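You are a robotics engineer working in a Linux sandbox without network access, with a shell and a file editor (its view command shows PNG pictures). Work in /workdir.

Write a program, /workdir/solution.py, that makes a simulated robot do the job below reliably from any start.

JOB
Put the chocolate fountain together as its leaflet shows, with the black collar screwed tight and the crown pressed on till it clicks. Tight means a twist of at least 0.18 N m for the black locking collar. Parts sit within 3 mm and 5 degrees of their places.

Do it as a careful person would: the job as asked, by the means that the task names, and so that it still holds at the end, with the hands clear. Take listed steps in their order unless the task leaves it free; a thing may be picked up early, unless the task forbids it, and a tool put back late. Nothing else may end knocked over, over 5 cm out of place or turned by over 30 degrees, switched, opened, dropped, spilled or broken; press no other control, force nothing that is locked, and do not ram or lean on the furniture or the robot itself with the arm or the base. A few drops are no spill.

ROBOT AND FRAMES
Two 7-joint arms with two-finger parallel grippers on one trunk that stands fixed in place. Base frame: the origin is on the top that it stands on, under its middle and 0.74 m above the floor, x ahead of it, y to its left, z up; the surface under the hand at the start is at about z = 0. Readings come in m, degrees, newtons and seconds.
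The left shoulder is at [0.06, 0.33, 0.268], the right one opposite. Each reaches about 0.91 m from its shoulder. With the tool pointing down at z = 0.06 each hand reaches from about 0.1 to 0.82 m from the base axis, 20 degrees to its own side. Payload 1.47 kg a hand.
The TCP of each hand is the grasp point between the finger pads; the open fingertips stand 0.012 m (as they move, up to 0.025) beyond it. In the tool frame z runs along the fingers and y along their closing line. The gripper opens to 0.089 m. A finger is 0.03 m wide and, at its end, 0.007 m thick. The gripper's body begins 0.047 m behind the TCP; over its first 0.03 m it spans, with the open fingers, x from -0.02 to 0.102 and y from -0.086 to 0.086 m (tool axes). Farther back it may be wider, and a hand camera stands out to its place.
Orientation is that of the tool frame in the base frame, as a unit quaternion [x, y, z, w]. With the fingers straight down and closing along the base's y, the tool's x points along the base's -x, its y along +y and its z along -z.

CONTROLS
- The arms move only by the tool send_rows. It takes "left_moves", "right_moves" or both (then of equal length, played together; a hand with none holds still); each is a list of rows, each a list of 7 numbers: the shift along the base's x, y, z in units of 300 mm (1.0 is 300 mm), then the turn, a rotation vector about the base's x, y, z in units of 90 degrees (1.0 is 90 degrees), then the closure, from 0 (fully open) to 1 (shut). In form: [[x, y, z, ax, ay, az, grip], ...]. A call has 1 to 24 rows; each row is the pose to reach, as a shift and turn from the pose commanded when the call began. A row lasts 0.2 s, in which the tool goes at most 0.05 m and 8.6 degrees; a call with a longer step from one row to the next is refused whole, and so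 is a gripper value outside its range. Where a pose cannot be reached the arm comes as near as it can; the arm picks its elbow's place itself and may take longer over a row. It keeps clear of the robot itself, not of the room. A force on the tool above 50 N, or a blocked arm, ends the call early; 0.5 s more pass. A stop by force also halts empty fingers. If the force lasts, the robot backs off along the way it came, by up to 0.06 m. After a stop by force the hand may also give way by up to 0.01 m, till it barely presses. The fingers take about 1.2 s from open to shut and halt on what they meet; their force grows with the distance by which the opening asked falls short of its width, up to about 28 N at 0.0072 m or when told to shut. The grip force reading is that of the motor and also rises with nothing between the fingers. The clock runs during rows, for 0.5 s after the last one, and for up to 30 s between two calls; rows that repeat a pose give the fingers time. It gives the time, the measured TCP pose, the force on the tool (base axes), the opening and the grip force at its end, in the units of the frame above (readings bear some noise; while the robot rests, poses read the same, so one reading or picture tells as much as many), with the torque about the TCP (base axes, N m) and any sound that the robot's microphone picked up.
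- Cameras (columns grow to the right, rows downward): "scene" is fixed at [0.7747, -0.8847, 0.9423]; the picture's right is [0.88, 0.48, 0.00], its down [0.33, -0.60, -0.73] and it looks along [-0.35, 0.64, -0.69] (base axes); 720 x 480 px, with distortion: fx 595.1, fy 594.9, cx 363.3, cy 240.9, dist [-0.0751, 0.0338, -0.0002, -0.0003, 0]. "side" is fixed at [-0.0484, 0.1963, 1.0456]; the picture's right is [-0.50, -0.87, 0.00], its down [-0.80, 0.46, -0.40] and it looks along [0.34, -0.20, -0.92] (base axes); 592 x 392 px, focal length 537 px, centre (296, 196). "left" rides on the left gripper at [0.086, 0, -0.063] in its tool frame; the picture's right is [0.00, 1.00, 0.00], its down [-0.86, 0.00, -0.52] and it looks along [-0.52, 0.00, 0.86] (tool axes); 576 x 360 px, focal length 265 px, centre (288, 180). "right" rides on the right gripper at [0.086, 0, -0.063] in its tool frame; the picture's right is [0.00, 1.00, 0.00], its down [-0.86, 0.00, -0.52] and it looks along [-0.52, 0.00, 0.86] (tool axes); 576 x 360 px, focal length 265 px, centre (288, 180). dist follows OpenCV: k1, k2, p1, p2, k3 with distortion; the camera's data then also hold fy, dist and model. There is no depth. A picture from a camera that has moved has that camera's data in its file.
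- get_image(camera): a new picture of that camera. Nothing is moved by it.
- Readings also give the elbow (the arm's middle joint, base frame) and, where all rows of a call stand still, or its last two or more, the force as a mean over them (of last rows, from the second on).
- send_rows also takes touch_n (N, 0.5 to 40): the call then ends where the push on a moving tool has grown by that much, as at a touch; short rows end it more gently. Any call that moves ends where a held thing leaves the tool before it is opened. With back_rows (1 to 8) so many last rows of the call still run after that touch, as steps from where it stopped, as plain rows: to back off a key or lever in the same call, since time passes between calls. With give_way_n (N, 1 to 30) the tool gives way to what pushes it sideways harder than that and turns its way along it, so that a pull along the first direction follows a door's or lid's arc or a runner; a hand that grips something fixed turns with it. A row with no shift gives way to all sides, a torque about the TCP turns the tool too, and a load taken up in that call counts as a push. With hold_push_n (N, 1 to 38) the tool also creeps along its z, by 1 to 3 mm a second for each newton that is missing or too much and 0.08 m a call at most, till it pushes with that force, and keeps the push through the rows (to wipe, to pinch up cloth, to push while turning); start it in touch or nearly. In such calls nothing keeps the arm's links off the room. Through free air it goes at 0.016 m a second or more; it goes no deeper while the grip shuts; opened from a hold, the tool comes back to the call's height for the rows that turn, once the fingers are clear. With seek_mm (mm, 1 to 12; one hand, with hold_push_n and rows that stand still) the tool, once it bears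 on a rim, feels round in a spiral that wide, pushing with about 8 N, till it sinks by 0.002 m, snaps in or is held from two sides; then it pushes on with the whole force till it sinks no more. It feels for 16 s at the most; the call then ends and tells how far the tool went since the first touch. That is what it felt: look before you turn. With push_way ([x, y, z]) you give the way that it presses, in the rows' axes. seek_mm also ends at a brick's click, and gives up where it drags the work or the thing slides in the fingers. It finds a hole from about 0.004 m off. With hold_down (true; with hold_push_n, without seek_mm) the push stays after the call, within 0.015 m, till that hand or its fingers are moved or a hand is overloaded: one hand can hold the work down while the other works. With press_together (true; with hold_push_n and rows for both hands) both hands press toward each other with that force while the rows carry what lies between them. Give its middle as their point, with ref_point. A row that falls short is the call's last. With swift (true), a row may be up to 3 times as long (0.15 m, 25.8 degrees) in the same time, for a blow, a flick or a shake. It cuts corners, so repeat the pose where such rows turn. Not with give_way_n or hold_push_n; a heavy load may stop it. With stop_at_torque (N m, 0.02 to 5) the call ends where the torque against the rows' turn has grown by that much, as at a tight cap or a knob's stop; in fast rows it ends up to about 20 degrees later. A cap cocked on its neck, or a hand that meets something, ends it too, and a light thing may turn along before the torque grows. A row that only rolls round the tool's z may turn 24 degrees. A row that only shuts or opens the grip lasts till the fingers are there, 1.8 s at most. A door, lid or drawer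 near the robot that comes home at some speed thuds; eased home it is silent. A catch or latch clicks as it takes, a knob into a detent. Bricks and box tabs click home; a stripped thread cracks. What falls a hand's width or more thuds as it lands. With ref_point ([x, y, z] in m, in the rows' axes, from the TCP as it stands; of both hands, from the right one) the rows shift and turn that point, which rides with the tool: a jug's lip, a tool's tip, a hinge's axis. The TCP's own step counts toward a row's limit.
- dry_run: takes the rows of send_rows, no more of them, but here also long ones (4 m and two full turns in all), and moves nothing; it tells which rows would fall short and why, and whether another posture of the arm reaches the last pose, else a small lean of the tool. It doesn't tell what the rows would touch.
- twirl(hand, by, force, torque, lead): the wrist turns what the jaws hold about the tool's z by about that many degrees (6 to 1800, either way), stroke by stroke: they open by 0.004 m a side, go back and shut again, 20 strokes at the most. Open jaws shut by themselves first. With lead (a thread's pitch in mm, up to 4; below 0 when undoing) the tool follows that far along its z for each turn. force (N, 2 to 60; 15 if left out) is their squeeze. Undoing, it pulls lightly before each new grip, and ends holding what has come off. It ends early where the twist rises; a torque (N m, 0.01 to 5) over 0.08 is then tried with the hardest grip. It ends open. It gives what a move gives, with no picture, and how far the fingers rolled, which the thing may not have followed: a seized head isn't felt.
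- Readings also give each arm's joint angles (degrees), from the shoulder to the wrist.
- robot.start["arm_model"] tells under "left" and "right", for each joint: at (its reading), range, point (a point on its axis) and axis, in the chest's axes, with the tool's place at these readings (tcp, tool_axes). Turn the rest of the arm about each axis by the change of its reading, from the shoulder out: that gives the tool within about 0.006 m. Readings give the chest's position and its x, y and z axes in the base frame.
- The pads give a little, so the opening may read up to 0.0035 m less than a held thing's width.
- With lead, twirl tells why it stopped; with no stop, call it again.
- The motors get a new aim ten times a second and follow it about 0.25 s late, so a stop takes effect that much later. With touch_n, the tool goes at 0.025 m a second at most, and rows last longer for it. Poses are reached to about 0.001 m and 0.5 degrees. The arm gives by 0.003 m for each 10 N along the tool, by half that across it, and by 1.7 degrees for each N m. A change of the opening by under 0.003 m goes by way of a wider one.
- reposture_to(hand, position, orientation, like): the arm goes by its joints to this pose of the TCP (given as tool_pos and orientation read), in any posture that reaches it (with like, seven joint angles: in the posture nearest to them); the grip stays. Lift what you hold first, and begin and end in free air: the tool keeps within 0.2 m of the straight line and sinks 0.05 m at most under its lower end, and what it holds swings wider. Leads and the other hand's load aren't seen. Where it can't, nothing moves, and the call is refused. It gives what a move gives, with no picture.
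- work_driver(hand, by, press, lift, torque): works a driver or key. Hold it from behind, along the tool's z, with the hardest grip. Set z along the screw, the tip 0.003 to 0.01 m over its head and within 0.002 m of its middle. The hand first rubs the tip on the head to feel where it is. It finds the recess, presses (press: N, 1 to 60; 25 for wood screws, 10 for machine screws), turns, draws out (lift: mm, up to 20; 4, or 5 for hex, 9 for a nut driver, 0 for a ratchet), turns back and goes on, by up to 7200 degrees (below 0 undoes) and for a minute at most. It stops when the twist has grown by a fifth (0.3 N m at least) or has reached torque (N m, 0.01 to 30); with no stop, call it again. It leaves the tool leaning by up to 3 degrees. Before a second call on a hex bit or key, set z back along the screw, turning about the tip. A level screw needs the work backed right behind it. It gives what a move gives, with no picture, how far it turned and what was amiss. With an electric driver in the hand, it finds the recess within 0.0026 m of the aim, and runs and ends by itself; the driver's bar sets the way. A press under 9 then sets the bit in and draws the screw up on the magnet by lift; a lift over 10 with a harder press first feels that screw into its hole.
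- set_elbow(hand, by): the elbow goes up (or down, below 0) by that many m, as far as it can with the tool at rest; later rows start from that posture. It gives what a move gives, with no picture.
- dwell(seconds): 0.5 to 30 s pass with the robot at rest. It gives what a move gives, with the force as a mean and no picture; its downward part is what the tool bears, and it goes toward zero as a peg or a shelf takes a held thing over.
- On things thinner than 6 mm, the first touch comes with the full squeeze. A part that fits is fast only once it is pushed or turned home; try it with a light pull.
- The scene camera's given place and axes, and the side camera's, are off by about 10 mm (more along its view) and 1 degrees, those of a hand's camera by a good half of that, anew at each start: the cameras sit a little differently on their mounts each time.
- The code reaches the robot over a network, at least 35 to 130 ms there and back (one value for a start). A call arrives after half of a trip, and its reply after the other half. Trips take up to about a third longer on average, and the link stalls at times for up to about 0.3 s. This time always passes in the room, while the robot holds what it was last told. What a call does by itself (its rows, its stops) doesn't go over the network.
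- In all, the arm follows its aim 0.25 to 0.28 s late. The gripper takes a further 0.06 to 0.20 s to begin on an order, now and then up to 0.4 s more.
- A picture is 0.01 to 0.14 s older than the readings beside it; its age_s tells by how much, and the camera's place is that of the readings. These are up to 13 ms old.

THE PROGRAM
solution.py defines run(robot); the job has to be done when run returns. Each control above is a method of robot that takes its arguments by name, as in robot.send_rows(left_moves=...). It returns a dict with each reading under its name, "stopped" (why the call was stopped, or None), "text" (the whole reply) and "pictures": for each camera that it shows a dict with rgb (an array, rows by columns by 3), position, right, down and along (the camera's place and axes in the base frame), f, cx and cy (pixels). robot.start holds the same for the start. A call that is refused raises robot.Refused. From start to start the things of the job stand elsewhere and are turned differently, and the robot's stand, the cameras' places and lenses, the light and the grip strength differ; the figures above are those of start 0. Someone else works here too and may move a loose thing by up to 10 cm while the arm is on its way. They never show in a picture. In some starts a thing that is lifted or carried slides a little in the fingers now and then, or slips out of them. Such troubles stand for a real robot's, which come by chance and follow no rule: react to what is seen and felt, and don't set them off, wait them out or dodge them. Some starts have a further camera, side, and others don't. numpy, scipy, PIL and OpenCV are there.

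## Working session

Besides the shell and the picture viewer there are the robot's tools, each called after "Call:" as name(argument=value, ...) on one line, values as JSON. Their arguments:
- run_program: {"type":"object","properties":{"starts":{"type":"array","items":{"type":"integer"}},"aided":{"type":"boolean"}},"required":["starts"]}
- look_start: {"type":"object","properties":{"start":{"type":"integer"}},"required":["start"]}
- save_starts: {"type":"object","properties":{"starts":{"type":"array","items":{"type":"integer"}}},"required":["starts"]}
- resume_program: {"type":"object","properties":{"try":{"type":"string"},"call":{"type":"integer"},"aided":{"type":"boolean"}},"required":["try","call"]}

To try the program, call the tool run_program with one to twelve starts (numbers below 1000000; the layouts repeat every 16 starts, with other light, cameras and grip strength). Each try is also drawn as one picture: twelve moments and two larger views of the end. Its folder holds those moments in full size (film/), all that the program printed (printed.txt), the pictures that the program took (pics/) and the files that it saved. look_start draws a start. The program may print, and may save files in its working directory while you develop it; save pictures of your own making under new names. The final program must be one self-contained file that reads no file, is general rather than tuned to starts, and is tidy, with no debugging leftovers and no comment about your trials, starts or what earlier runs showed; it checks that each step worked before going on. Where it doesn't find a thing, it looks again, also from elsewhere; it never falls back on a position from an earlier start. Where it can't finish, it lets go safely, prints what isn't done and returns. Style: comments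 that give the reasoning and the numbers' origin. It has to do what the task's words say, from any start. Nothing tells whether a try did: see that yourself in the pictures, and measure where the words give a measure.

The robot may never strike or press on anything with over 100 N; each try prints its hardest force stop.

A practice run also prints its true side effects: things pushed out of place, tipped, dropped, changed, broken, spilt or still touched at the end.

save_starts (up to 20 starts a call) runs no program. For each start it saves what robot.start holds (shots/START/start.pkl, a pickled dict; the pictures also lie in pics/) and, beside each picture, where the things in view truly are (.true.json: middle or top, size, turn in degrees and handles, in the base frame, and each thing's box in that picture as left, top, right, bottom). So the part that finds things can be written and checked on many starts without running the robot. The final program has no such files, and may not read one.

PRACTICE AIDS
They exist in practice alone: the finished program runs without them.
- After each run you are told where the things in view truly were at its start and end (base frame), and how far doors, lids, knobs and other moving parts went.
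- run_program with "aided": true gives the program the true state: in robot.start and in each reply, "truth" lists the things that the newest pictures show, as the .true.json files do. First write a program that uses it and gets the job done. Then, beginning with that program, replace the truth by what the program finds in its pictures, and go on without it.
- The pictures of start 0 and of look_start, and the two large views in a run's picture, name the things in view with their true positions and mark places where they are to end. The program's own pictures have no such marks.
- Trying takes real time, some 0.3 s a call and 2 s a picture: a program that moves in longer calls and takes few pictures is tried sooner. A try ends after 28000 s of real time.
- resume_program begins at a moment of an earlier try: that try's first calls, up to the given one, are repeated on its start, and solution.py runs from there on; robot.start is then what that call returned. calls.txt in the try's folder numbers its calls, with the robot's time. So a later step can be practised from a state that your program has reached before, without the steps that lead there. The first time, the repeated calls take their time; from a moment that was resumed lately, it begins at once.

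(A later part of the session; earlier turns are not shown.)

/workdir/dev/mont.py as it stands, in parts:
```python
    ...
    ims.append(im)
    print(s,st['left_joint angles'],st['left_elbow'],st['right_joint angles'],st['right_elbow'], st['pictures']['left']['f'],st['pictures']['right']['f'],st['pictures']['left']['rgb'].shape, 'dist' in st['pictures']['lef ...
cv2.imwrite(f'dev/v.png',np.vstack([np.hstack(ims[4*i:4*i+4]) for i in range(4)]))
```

View /workdir/dev/v.png

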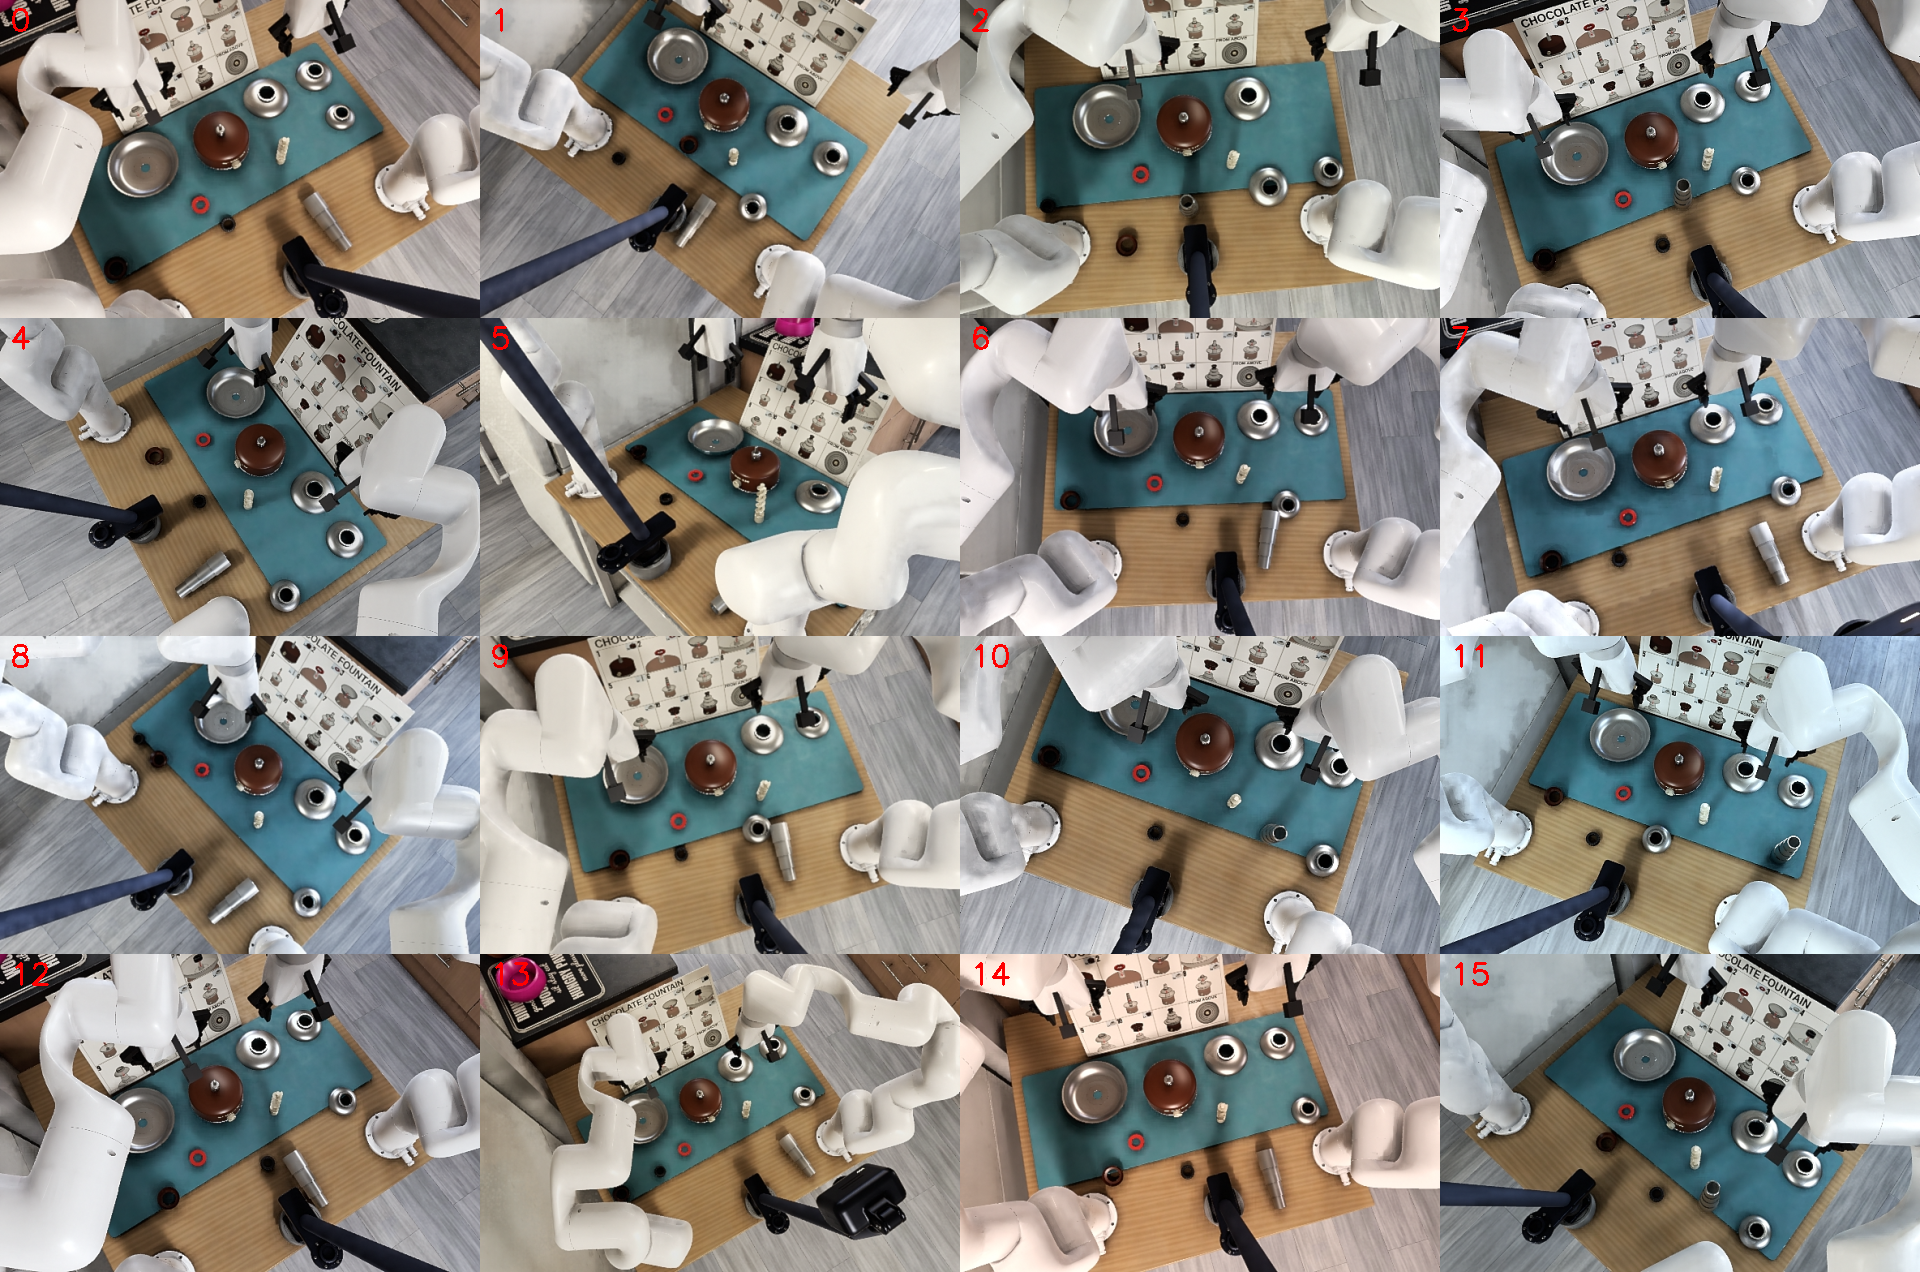

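```bash
cd /workdir; cat > dev/kin0.py <<'E'
import pickle, numpy as np
from scipy.spatial.transform import Rotation as Rot
np.set_printoptions(precision=4,suppress=True,linewidth=160)
for s in (0,1,5):
  st=pickle.load(open(f'shots/{s}/start.pkl','rb'))
  for h in ('left','right'):
    m=st['arm_model'][h]
    P=np.array(m['point']);A=np.array(m['axis']);q=np.array(m['at']);tcp=np.array(m['tcp']);T=np.array(m['tool_axes'])
    # go to zero
    for j in range(7):
        R=Rot.from_rotvec(A[j]/np.linalg.norm(A[j])*np.radians(-q[j])).as_matrix()
        o=P[j].copy()
        P[j+1:]=(P[j+1:]-o)@R.T+o; A[j+1:]=A[j+1:]@R.T; tcp=R@(tcp-o)+o; T=T@R.T
    print(s,h);print(np.hstack([P,A]));print(tcp,T.ravel())
for s in range(16):
  st=pickle.load(open(f'shots/{s}/start.pkl','rb'))
  for h in ('left','right'):
    p=st['pictures'][h];R=Rot.from_quat(st[h+'_orientation']).as_matrix()
    print(s,h,R.T@(p['position']-st[h+'_tool_pos']),R.T@p['right'],R.T@p['along'], np.array(st['arm_model'][h]['tcp'])+st['chest position']-st[h+'_tool_pos'])
E
python3 dev/kin0.py
```

```text
0 left
[[ 0.06    0.33    0.      0.      0.     -1.    ]
 [ 0.06    0.33    0.      0.      1.      0.    ]
 [ 0.06    0.33    0.293  -0.     -0.     -1.    ]
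 [ 0.1126  0.3299  0.293   0.      1.      0.    ]
 [ 0.0351  0.3299  0.6355 -0.0001  0.0001 -1.    ]
 [ 0.0351  0.3299  0.6355  0.      1.      0.    ]
 [-0.0409  0.3299  0.7325 -0.     -0.0001 -1.    ]]
[-0.0409  0.3299  0.8823] [-1.     -0.0001  0.      0.0001 -1.      0.0001  0.      0.0001  1.    ]
0 right
[[ 0.06   -0.33    0.      0.      0.      1.    ]
 [ 0.06   -0.33    0.      0.0001  1.      0.    ]
 [ 0.0601 -0.33    0.293   0.     -0.      1.    ]
 [ 0.1126 -0.3301  0.293   0.0001  1.      0.    ]
 [ 0.0351 -0.33    0.6355  0.0001 -0.      1.    ]
 [ 0.0351 -0.33    0.6355  0.0002  1.      0.    ]
 [-0.0408 -0.33    0.7325  0.0001  0.      1.    ]]
[-0.0409 -0.3299  0.8823] [-1.      0.0002  0.0001 -0.0002 -1.      0.      0.0001  0.      1.    ]
1 left
[[ 0.06    0.33    0.      0.      0.     -1.    ]
 [ 0.06    0.33    0.      0.      1.      0.    ]
 [ 0.06    0.3301  0.2931 -0.     -0.     -1.    ]
 [ 0.1125  0.33    0.293   0.0001  1.      0.    ]
 [ 0.0349  0.33    0.6355 -0.      0.     -1.    ]
 [ 0.0349  0.33    0.6355  0.0002  1.      0.0001]
 [-0.041   0.33    0.7326 -0.0001  0.0001 -1.    ]]
[-0.0409  0.3299  0.8823] [-1.      0.0003  0.0001 -0.0003 -1.     -0.0001  0.0001 -0.0001  1.    ]
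1 right
[[ 0.06   -0.33    0.      0.      0.      1.    ]
 [ 0.06   -0.33    0.     -0.      1.      0.    ]
 [ 0.06   -0.33    0.293   0.      0.      1.    ]
 [ 0.1126 -0.33    0.293   0.0001  1.     -0.    ]
 [ 0.0351 -0.33    0.6354 -0.      0.0001  1.    ]
 [ 0.0351 -0.33    0.6354  0.      1.     -0.0001]
 [-0.0409 -0.3299  0.7324  0.      0.0001  1.    ]]
[-0.0408 -0.3299  0.8822] [-1.      0.0001  0.     -0.     -1.      0.0001  0.      0.0001  1.    ]
5 left
[[ 0.06    0.33    0.      0.      0.     -1.    ]
 [ 0.06    0.33    0.      0.      1.      0.    ]
 [ 0.06    0.33    0.2931  0.      0.     -1.    ]
 [ 0.1125  0.33    0.293   0.0002  1.      0.    ]
 [ 0.0349  0.33    0.6354  0.      0.     -1.0001]
 [ 0.0349  0.33    0.6354  0.0001  1.0001  0.    ]
 [-0.0411  0.33    0.7324 -0.      0.0001 -1.    ]]
[-0.041   0.33    0.8822] [-1.      0.0001  0.     -0.0001 -1.     -0.0001  0.     -0.0001  1.    ]
5 right
[[ 0.06   -0.33    0.      0.      0.      1.    ]
 [ 0.06   -0.33    0.      0.      1.      0.    ]
 [ 0.06   -0.33    0.2931  0.0001  0.      1.    ]
 [ 0.1126 -0.33    0.293   0.      1.      0.    ]
 [ 0.0351 -0.3299  0.6355  0.0001  0.      1.    ]
 [ 0.0351 -0.3299  0.6355  0.0001  1.     -0.    ]
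 [-0.0409 -0.33    0.7325  0.     -0.0001  1.    ]]
[-0.0409 -0.33    0.8823] [-1.      0.0001  0.     -0.0001 -1.     -0.0001  0.     -0.0001  1.    ]
0 left [ 0.0866  0.0003 -0.0621] [0.0017 1.     0.0005] [-0.5171  0.0004  0.856 ] [ 0.     -0.0001  0.    ]
0 right [ 0.0859 -0.0001 -0.0631] [0.0014 1.     0.0007] [-0.5168  0.      0.856 ] [-0.0002 -0.0001  0.    ]
1 left [ 0.0853 -0.0001 -0.0617] [-0.0001  1.     -0.0002] [-0.5163  0.0001  0.8564] [ 0.     -0.0001  0.0002]
1 right [ 0.0871 -0.0004 -0.063 ] [ 0.001   1.     -0.0003] [-0.516   0.0007  0.8566] [ 0.     -0.0001 -0.0002]
2 left [ 0.0864 -0.001  -0.0619] [0.0001 1.     0.0005] [-0.5178 -0.0003  0.8555] [0.     0.0001 0.0003]
2 right [ 0.0863  0.0005 -0.0628] [0.0001 1.     0.0003] [-0.5178 -0.0001  0.8556] [0.0001 0.     0.    ]
3 left [ 0.0862  0.0005 -0.0624] [-0.0002  1.     -0.001 ] [-0.5184  0.0008  0.8552] [-0.0001 -0.0002  0.0001]
3 right [ 0.0862 -0.0004 -0.063 ] [-0.0004  1.     -0.0007] [-0.5184  0.0005  0.8551] [ 0.     -0.0001 -0.0001]
4 left [ 0.0858  0.0008 -0.0619] [ 0.0017  1.     -0.0001] [-0.5161  0.0008  0.8566] [ 0.0002  0.0002 -0.0002]
4 right [ 0.0862 -0.0003 -0.0633] [ 0.0015  1.     -0.0002] [-0.5159  0.0009  0.8567] [0. 0. 0.]
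5 left [ 0.0857  0.0005 -0.0622] [ 0.      1.     -0.0004] [-0.5169  0.0003  0.8561] [-0.0001  0.0001  0.0001]
5 right [ 0.0862 -0.0008 -0.0635] [-0.0005  1.     -0.0006] [-0.5169  0.0002  0.856 ] [ 0.0001 -0.0002  0.0002]
6 left [ 0.0867 -0.0001 -0.0619] [0.     1.     0.0004] [-0.5182 -0.0004  0.8553] [-0.0001  0.0003 -0.0001]
6 right [ 0.0855  0.0003 -0.0631] [-0.0004  1.      0.0011] [-0.5175 -0.0011  0.8557] [ 0.0001 -0.     -0.0001]
7 left [ 0.086  -0.0004 -0.0619] [0.0002 1.     0.0003] [-0.5173 -0.0002  0.8558] [0.     0.0002 0.0002]
7 right [ 0.0864  0.0003 -0.0633] [0.0001 1.     0.0001] [-0.5172  0.      0.8559] [0.0003 0.     0.0002]
8 left [ 0.0851 -0.0005 -0.0617] [-0.0004  1.     -0.0001] [-0.5177 -0.0001  0.8556] [0.0002 0.     0.0002]
8 right [ 0.0868 -0.0001 -0.0635] [-0.0009  1.      0.0009] [-0.5181 -0.0012  0.8553] [ 0.0001 -0.0002  0.0004]
9 left [ 0.0866 -0.0003 -0.0622] [0.0001 1.     0.0002] [-0.5177 -0.0001  0.8555] [0.     0.0002 0.0002]
9 right [ 0.086   0.0002 -0.0632] [0.0001 1.     0.0005] [-0.5177 -0.0004  0.8556] [0.0001 0.     0.    ]
10 left [ 0.0858  0.0006 -0.0617] [-0.0006  1.      0.0009] [-0.5179 -0.001   0.8555] [ 0.0003  0.     -0.0001]
10 right [ 0.0862 -0.0005 -0.0632] [-0.0008  1.      0.0014] [-0.5181 -0.0016  0.8553] [0.0003 0.     0.    ]
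11 left [ 0.0859  0.0009 -0.0619] [-0.0005  1.     -0.0007] [-0.517   0.0004  0.8559] [0.0003 0.0003 0.0002]
11 right [ 0.0859 -0.0007 -0.0632] [-0.0003  1.     -0.0008] [-0.5176  0.0005  0.8557] [ 0.0001 -0.0001  0.0002]
12 left [ 0.0861  0.0008 -0.0619] [ 0.0005  1.     -0.0001] [-0.518   0.0004  0.8554] [ 0.0004 -0.0002  0.0002]
12 right [ 0.0861 -0.0007 -0.0631] [0.0008 1.     0.0001] [-0.5185  0.0004  0.8551] [ 0.0001 -0.0002  0.0001]
13 left [ 0.0863  0.0004 -0.0624] [-0.003   1.      0.0014] [-0.5167 -0.0029  0.8561] [-0.0001  0.      0.    ]
13 right [ 0.0858 -0.0004 -0.0629] [-0.0029  1.      0.0016] [-0.5167 -0.0029  0.8561] [-0.0001 -0.0001 -0.0002]
14 left [ 0.086   0.     -0.0621] [ 0.0007  1.     -0.0003] [-0.5171  0.0006  0.8559] [-0.0002 -0.0003  0.    ]
14 right [ 0.0864 -0.0004 -0.0634] [0.0005 1.     0.0005] [-0.5175 -0.0001  0.8557] [ 0.     -0.0001  0.0001]
15 left [ 0.0854  0.0004 -0.0615] [-0.0011  1.     -0.0008] [-0.5163  0.0001  0.8564] [0.     0.0001 0.    ]
15 right [ 0.0864 -0.0006 -0.063 ] [-0.0014  1.     -0.0009] [-0.5171  0.      0.8559] [0.0002 0.     0.    ]
```

```bash
cd /workdir; cat > dev/carve.py <<'E'
# carve each link's shape from fixed-camera pictures: a voxel stays if it is (nearly) always seen on white
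import pickle, numpy as np, cv2, glob
from scipy.spatial.transform import Rotation as Rot
P0=np.array([[0,0,0],[0,0,0],[0,0,.293],[.0525,0,.293],[-.025,0,.6355],[-.025,0,.6355],[-.101,0,.7325]])
def frames(h,q):
    sg=-1 if h=='left' else 1
    A=np.array([[0,0,sg],[0,1,0]]*3+[[0,0,sg]],float)
    R=np.eye(3);t=np.array([.06,-sg*.33,.268]);out=[(R,t)]
    for j in range(7):
        Rj=Rot.from_rotvec(A[j]*np.radians(q[j])).as_matrix()
        t=t+R@(P0[j]-Rj@P0[j]);R=R@Rj;out.append((R,t))
    return out
def proj(p,X):
    d=X-p['position'];z=d@p['along'];x=d@p['right']/z;y=d@p['down']/z
    if 'dist' in p:
        k=p['dist'];r2=x*x+y*y;g=1+k[0]*r2+k[1]*r2*r2;x=x*g;y=y*g
    return np.stack([p['f']*x+p['cx'],p.get('fy',p['f'])*y+p['cy']],-1),z
CAPS={0:[((0,0,-.268),(0,0,-.10),.05)],
 1:[((0,0,-.10),(0,0,0),.048),((0,0,0),(0,.05,0),.05)],
 2:[((0,.02,0),(0,.08,0),.05),((0,.08,0),(0,.07,.10),.045),((0,.07,.1),(0,0,.19),.045)],
 3:[((0,0,.19),(.02,0,.26),.048),((.0525,-.01,.293),(.0525,.02,.293),.05)],
 4:[((.0525,.02,.293),(.0525,.08,.293),.05),((.0525,.08,.293),(0,.06,.38),.04),((0,.06,.38),(-.025,0,.46),.04)],
 5:[((-.025,0,.46),(-.025,0,.52),.042),((-.025,0,.52),(-.025,.06,.6),.035),((-.025,.07,.6355),(-.025,0,.6355),.04)],
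 6:[((-.025,0,.6355),(-.101,0,.6355),.045),((-.101,0,.63),(-.101,0,.71),.042)],
 7:[((-.101,0,.71),(-.101,0,.80),.042)]}
if __name__=='__main__':
  import sys
  ims=[]
  for s,c in [(4,'scene'),(10,'scene'),(13,'side'),(14,'scene')]:
    st=pickle.load(open(f'shots/{s}/start.pkl','rb'));p=st['pictures'][c];im=cv2.resize(p['rgb'][:,:,::-1],None,fx=960/p['rgb'].shape[1],fy=960/p['rgb'].shape[1],interpolation=cv2.INTER_CUBIC);k=960/p['rgb'].shape[1]
    for h in('left','right'):
        F=frames(h,st[h+'_joint angles'])
        for l,cs in CAPS.items():
            m=np.zeros(im.shape[:2],np.uint8)
            for a,b,r in cs:
                X=np.linspace(a,b,12)@F[l][0].T+F[l][1];uv,z=proj(p,X)
                for u,zz in zip(uv,z): cv2.circle(m,tuple(np.int32(u*k)),int(r*p['f']/zz*k),255,-1)
            cv2.drawContours(im,cv2.findContours(m,0,1)[0],-1,[(255,0,0),(0,160,0),(0,0,255)][l%3],1)
    ims.append(cv2.resize(im,(960,640)))
  cv2.imwrite('dev/v.png',np.vstack([np.hstack(ims[:2]),np.hstack(ims[2:])]))
E
python3 dev/carve.py
```

```text
(no output)
```

View /workdir/dev/v.png

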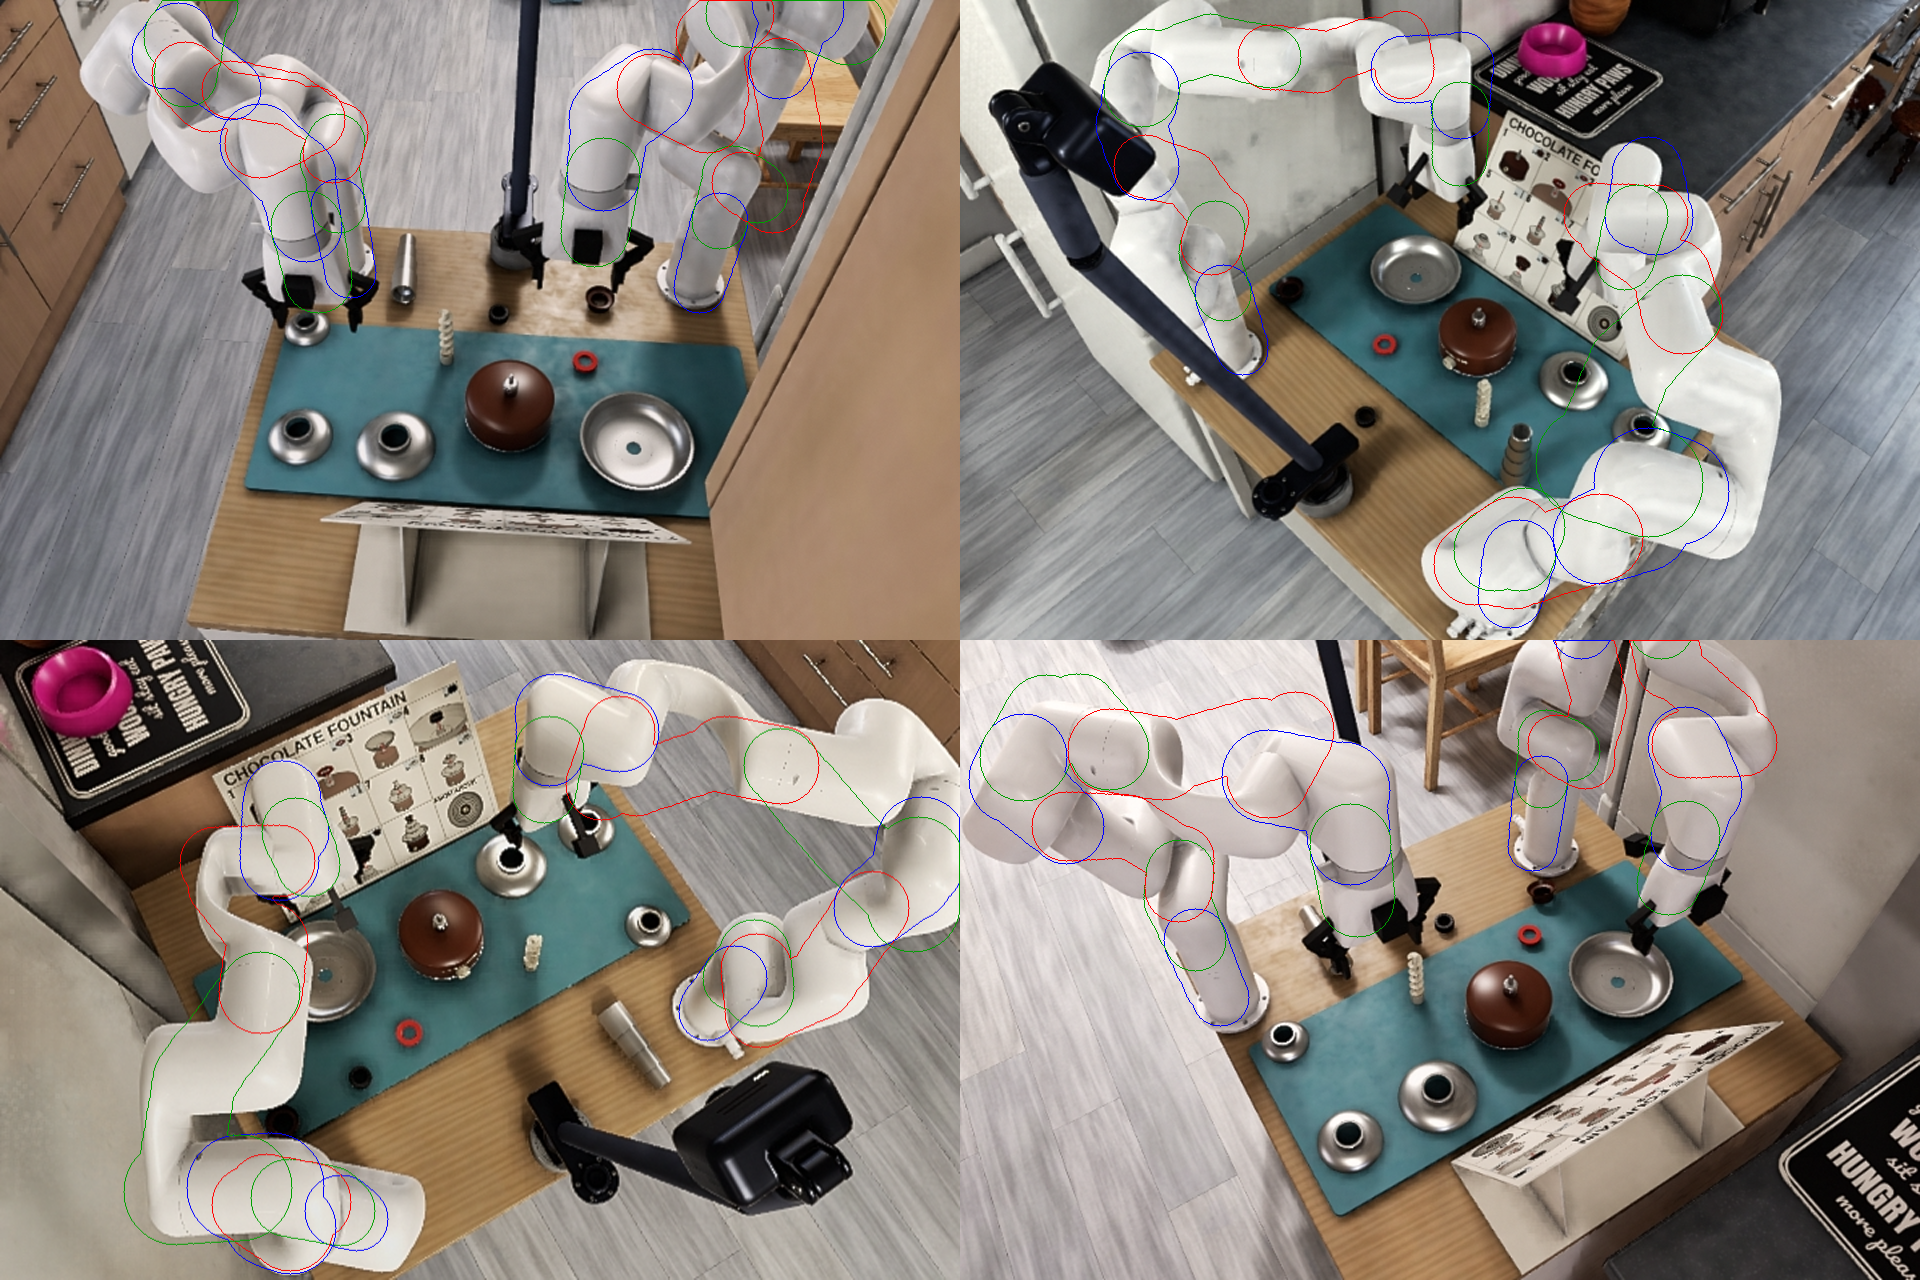

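```bash
cd /workdir; cat > dev/carve2.py <<'E'
import sys; sys.path.insert(0,'dev')
from carve import *
# y>0 = outer side
CAPS={0:[((0,0,-.24),(0,0,-.10),.048)],
 1:[((0,0,-.10),(0,0,0),.048),((0,0,0),(0,-.03,0),.05)],
 2:[((0,-.02,0),(0,-.085,0),.047),((0,-.085,0),(0,-.08,.13),.042),((0,-.08,.13),(0,0,.15),.047),((0,0,.15),(0,0,.19),.047)],
 3:[((0,0,.19),(.03,0,.27),.047),((.0525,-.015,.293),(.0525,.02,.293),.047)],
 4:[((.0525,.02,.293),(.0525,.078,.293),.045),((.0525,.078,.293),(-.025,.075,.40),.04),((-.025,.075,.40),(-.025,0,.41),.044),((-.025,0,.41),(-.025,0,.47),.044)],
 5:[((-.025,0,.47),(-.025,0,.52),.044),((-.025,.01,.52),(-.025,.065,.57),.03),((-.025,.065,.57),(-.025,.06,.6355),.035),((-.025,.055,.6355),(-.025,0,.6355),.042)],
 6:[((-.025,-.01,.6355),(-.101,0,.6355),.047),((-.101,0,.63),(-.101,0,.71),.042)],
 7:[((-.101,0,.71),(-.101,0,.80),.04)]}
POLE=[((0,0,0.0),(0,0,0.03),.05),((0.02,0,.07),(-.09,0,.07),.035),((-.01,0,0.07),(-.10,0,.75),.02)]
ims=[]
for s,c in eval(sys.argv[1]):
    st=pickle.load(open(f'shots/{s}/start.pkl','rb'));p=st['pictures'][c];im=cv2.resize(p['rgb'][:,:,::-1],None,fx=960/p['rgb'].shape[1],fy=960/p['rgb'].shape[1],interpolation=cv2.INTER_CUBIC);k=960/p['rgb'].shape[1]
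    def draw(L,col):
        m=np.zeros(im.shape[:2],np.uint8)
        for X,r in L:
            uv,z=proj(p,X)
            for u,zz in zip(uv,z):
                if zz>.05: cv2.circle(m,tuple(np.int32(u*k)),int(r*p['f']/zz*k),255,-1)
        cv2.drawContours(im,cv2.findContours(m,0,1)[0],-1,col,1)
    for h in('left','right'):
        F=frames(h,st[h+'_joint angles']);M=[1,1 if h=='left' else -1,1]
        draw([((np.linspace(a,b,12)*M)@F[l][0].T+F[l][1],r) for l,cs in CAPS.items() for a,b,r in cs],(0,0,255))
    draw([(np.linspace(a,b,40),r) for a,b,r in POLE],(0,255,255))
    ims.append(cv2.resize(im,(960,640)))
cv2.imwrite('dev/v.png',np.vstack([np.hstack(ims[:2]),np.hstack(ims[2:])]))
E
python3 dev/carve2.py "[(0,'scene'),(10,'scene'),(13,'side'),(14,'scene')]"
```

```text
(no output)
```

View /workdir/dev/v.png

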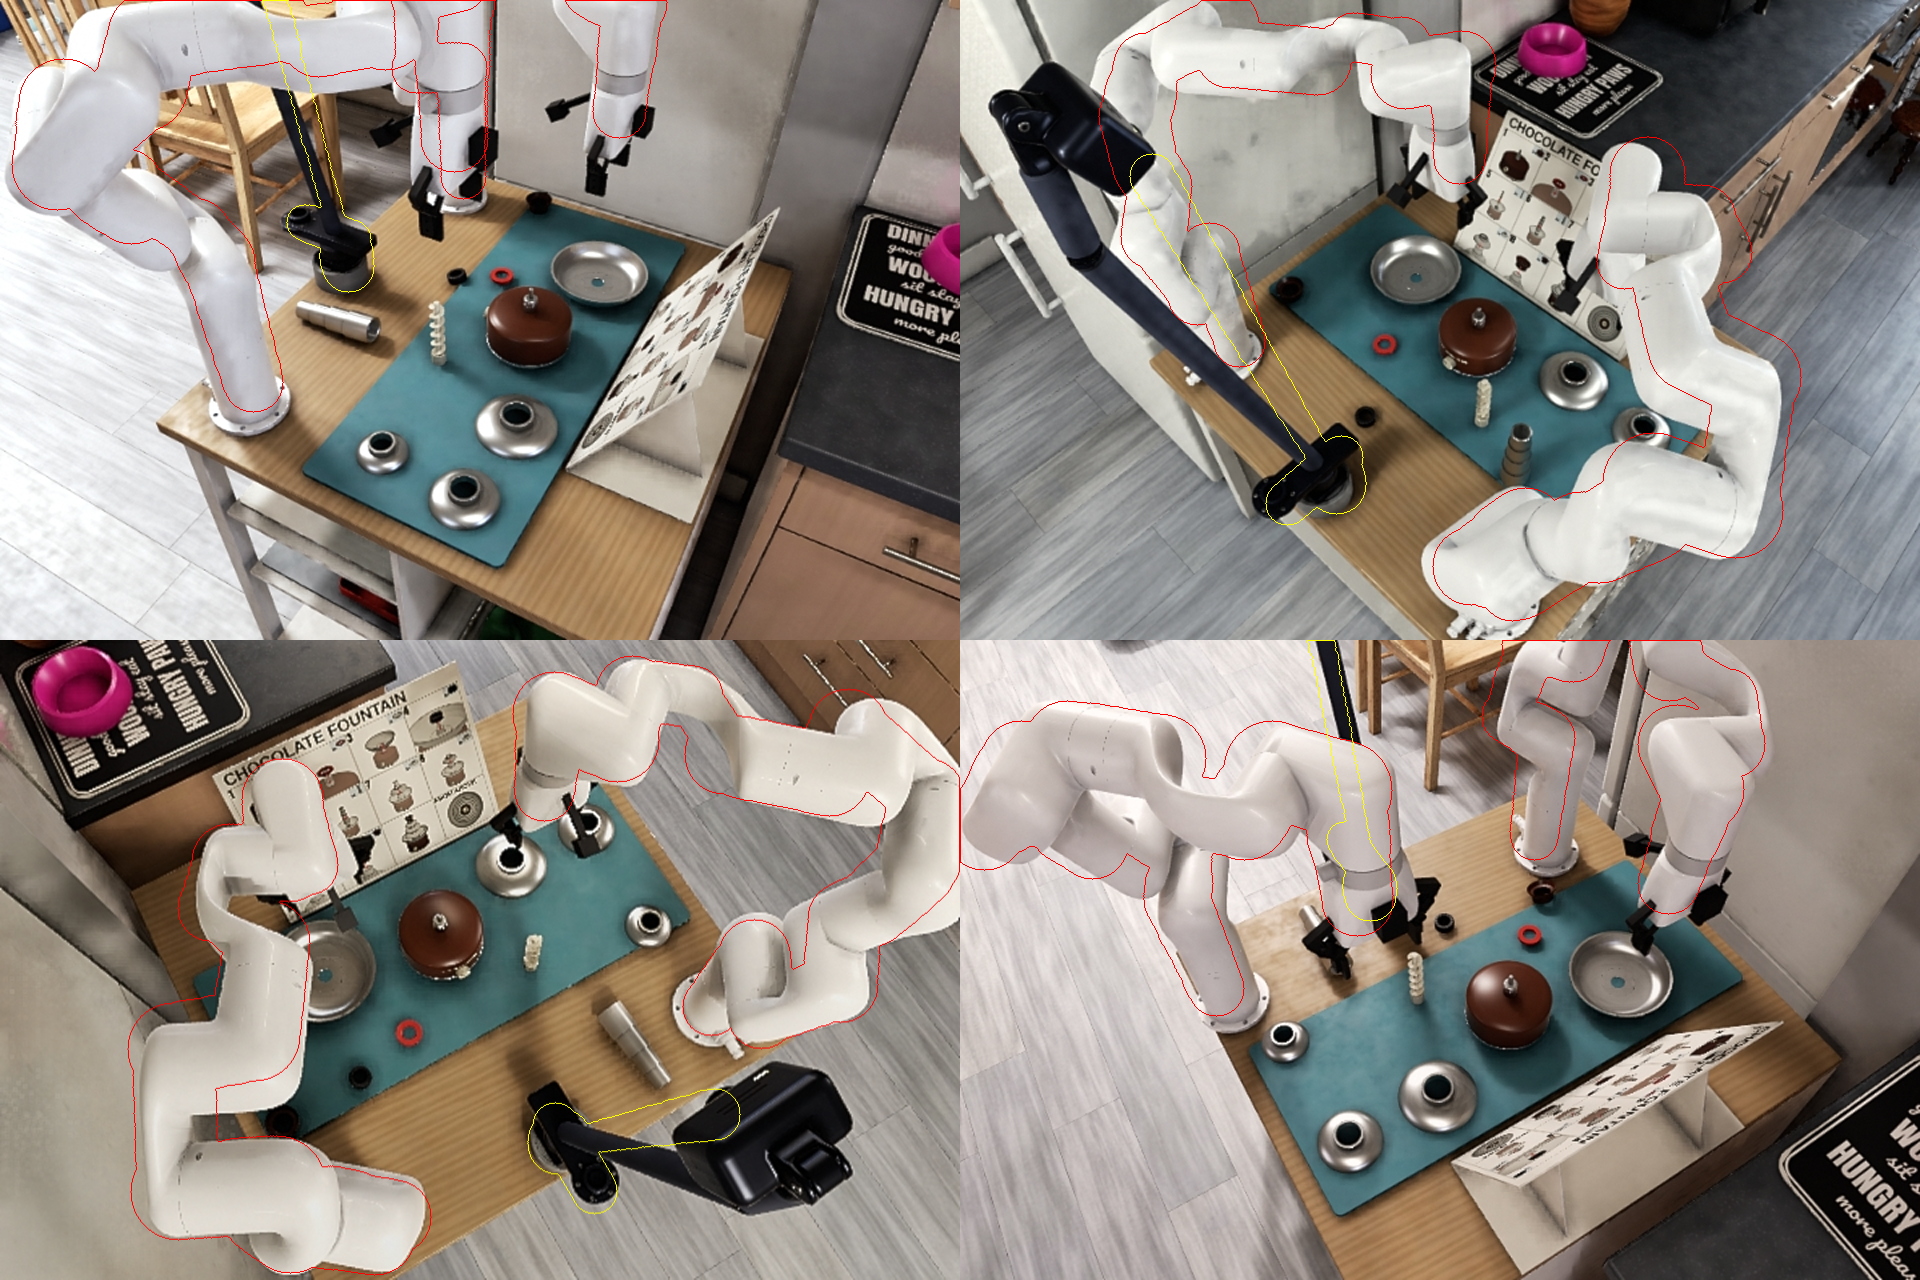

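```bash
cd /workdir; cat > dev/wall.py <<'E'
import sys; sys.path.insert(0,'dev')
from carve import *
src=open('dev/carve2.py').read(); exec(src[src.index('CAPS='):src.index('POLE=')])
def ymax(q):
    F=frames('left',q)
    o=[(((np.linspace(a,b,12))@F[l][0].T+F[l][1]),r,l) for l,cs in CAPS.items() for a,b,r in cs]
    return max((round(X[:,1].max()+r,3),l,np.round(X[X[:,1].argmax()],3).tolist()) for X,r,l in o)
print('hit',ymax([53.7, -22.1, -26.9, 124.3, -10.4, 75.7, -149.1]))
ims=[]
for s in range(16):
    st=pickle.load(open(f'shots/{s}/start.pkl','rb'));print(s,ymax(st['left_joint angles']))
    # top view at table height from the side camera
    o=[]
    xs=np.arange(0.8,-0.3,-0.003);ys=np.arange(0.8,-0.6,-0.003)
    X=np.stack(np.broadcast_arrays(xs[:,None],ys[None],0.0),-1)
    p=st['pictures']['scene' if s not in (3,10,15) else 'side'];uv,z=proj(p,X);im=cv2.remap(p['rgb'][:,:,::-1],np.float32(uv[...,0]),np.float32(uv[...,1]),1)
    for y in (0.4,0.5,0.6): cv2.line(im,(int((0.8-y)/.003),0),(int((0.8-y)/.003),400),(0,0,255),1)
    cv2.putText(im,str(s),(10,30),0,1,(0,0,255),2);ims.append(im)
cv2.imwrite(f'dev/v.png',np.vstack([np.hstack(ims[4*i:4*i+4]) for i in range(4)]))
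E
python3 dev/wall.py
```

```text
hit (np.float64(0.51), 4, [0.076, 0.465, 0.544])
0 (np.float64(0.477), 4, [0.113, 0.432, 0.553])
1 (np.float64(0.533), 4, [0.102, 0.488, 0.529])
2 (np.float64(0.448), 4, [0.097, 0.403, 0.565])
3 (np.float64(0.501), 4, [0.043, 0.456, 0.548])
4 (np.float64(0.452), 4, [0.103, 0.407, 0.563])
5 (np.float64(0.493), 4, [0.066, 0.448, 0.552])
6 (np.float64(0.545), 4, [0.04, 0.5, 0.524])
7 (np.float64(0.502), 4, [0.095, 0.457, 0.546])
8 (np.float64(0.488), 4, [0.083, 0.443, 0.553])
9 (np.float64(0.486), 4, [-0.019, 0.441, 0.544])
10 (np.float64(0.46), 4, [0.098, 0.415, 0.561])
11 (np.float64(0.458), 4, [0.091, 0.413, 0.563])
12 (np.float64(0.457), 4, [0.106, 0.412, 0.561])
13 (np.float64(0.46), 4, [0.096, 0.415, 0.562])
14 (np.float64(0.51), 4, [0.115, 0.465, 0.539])
15 (np.float64(0.392), 4, [0.176, 0.347, 0.553])
```

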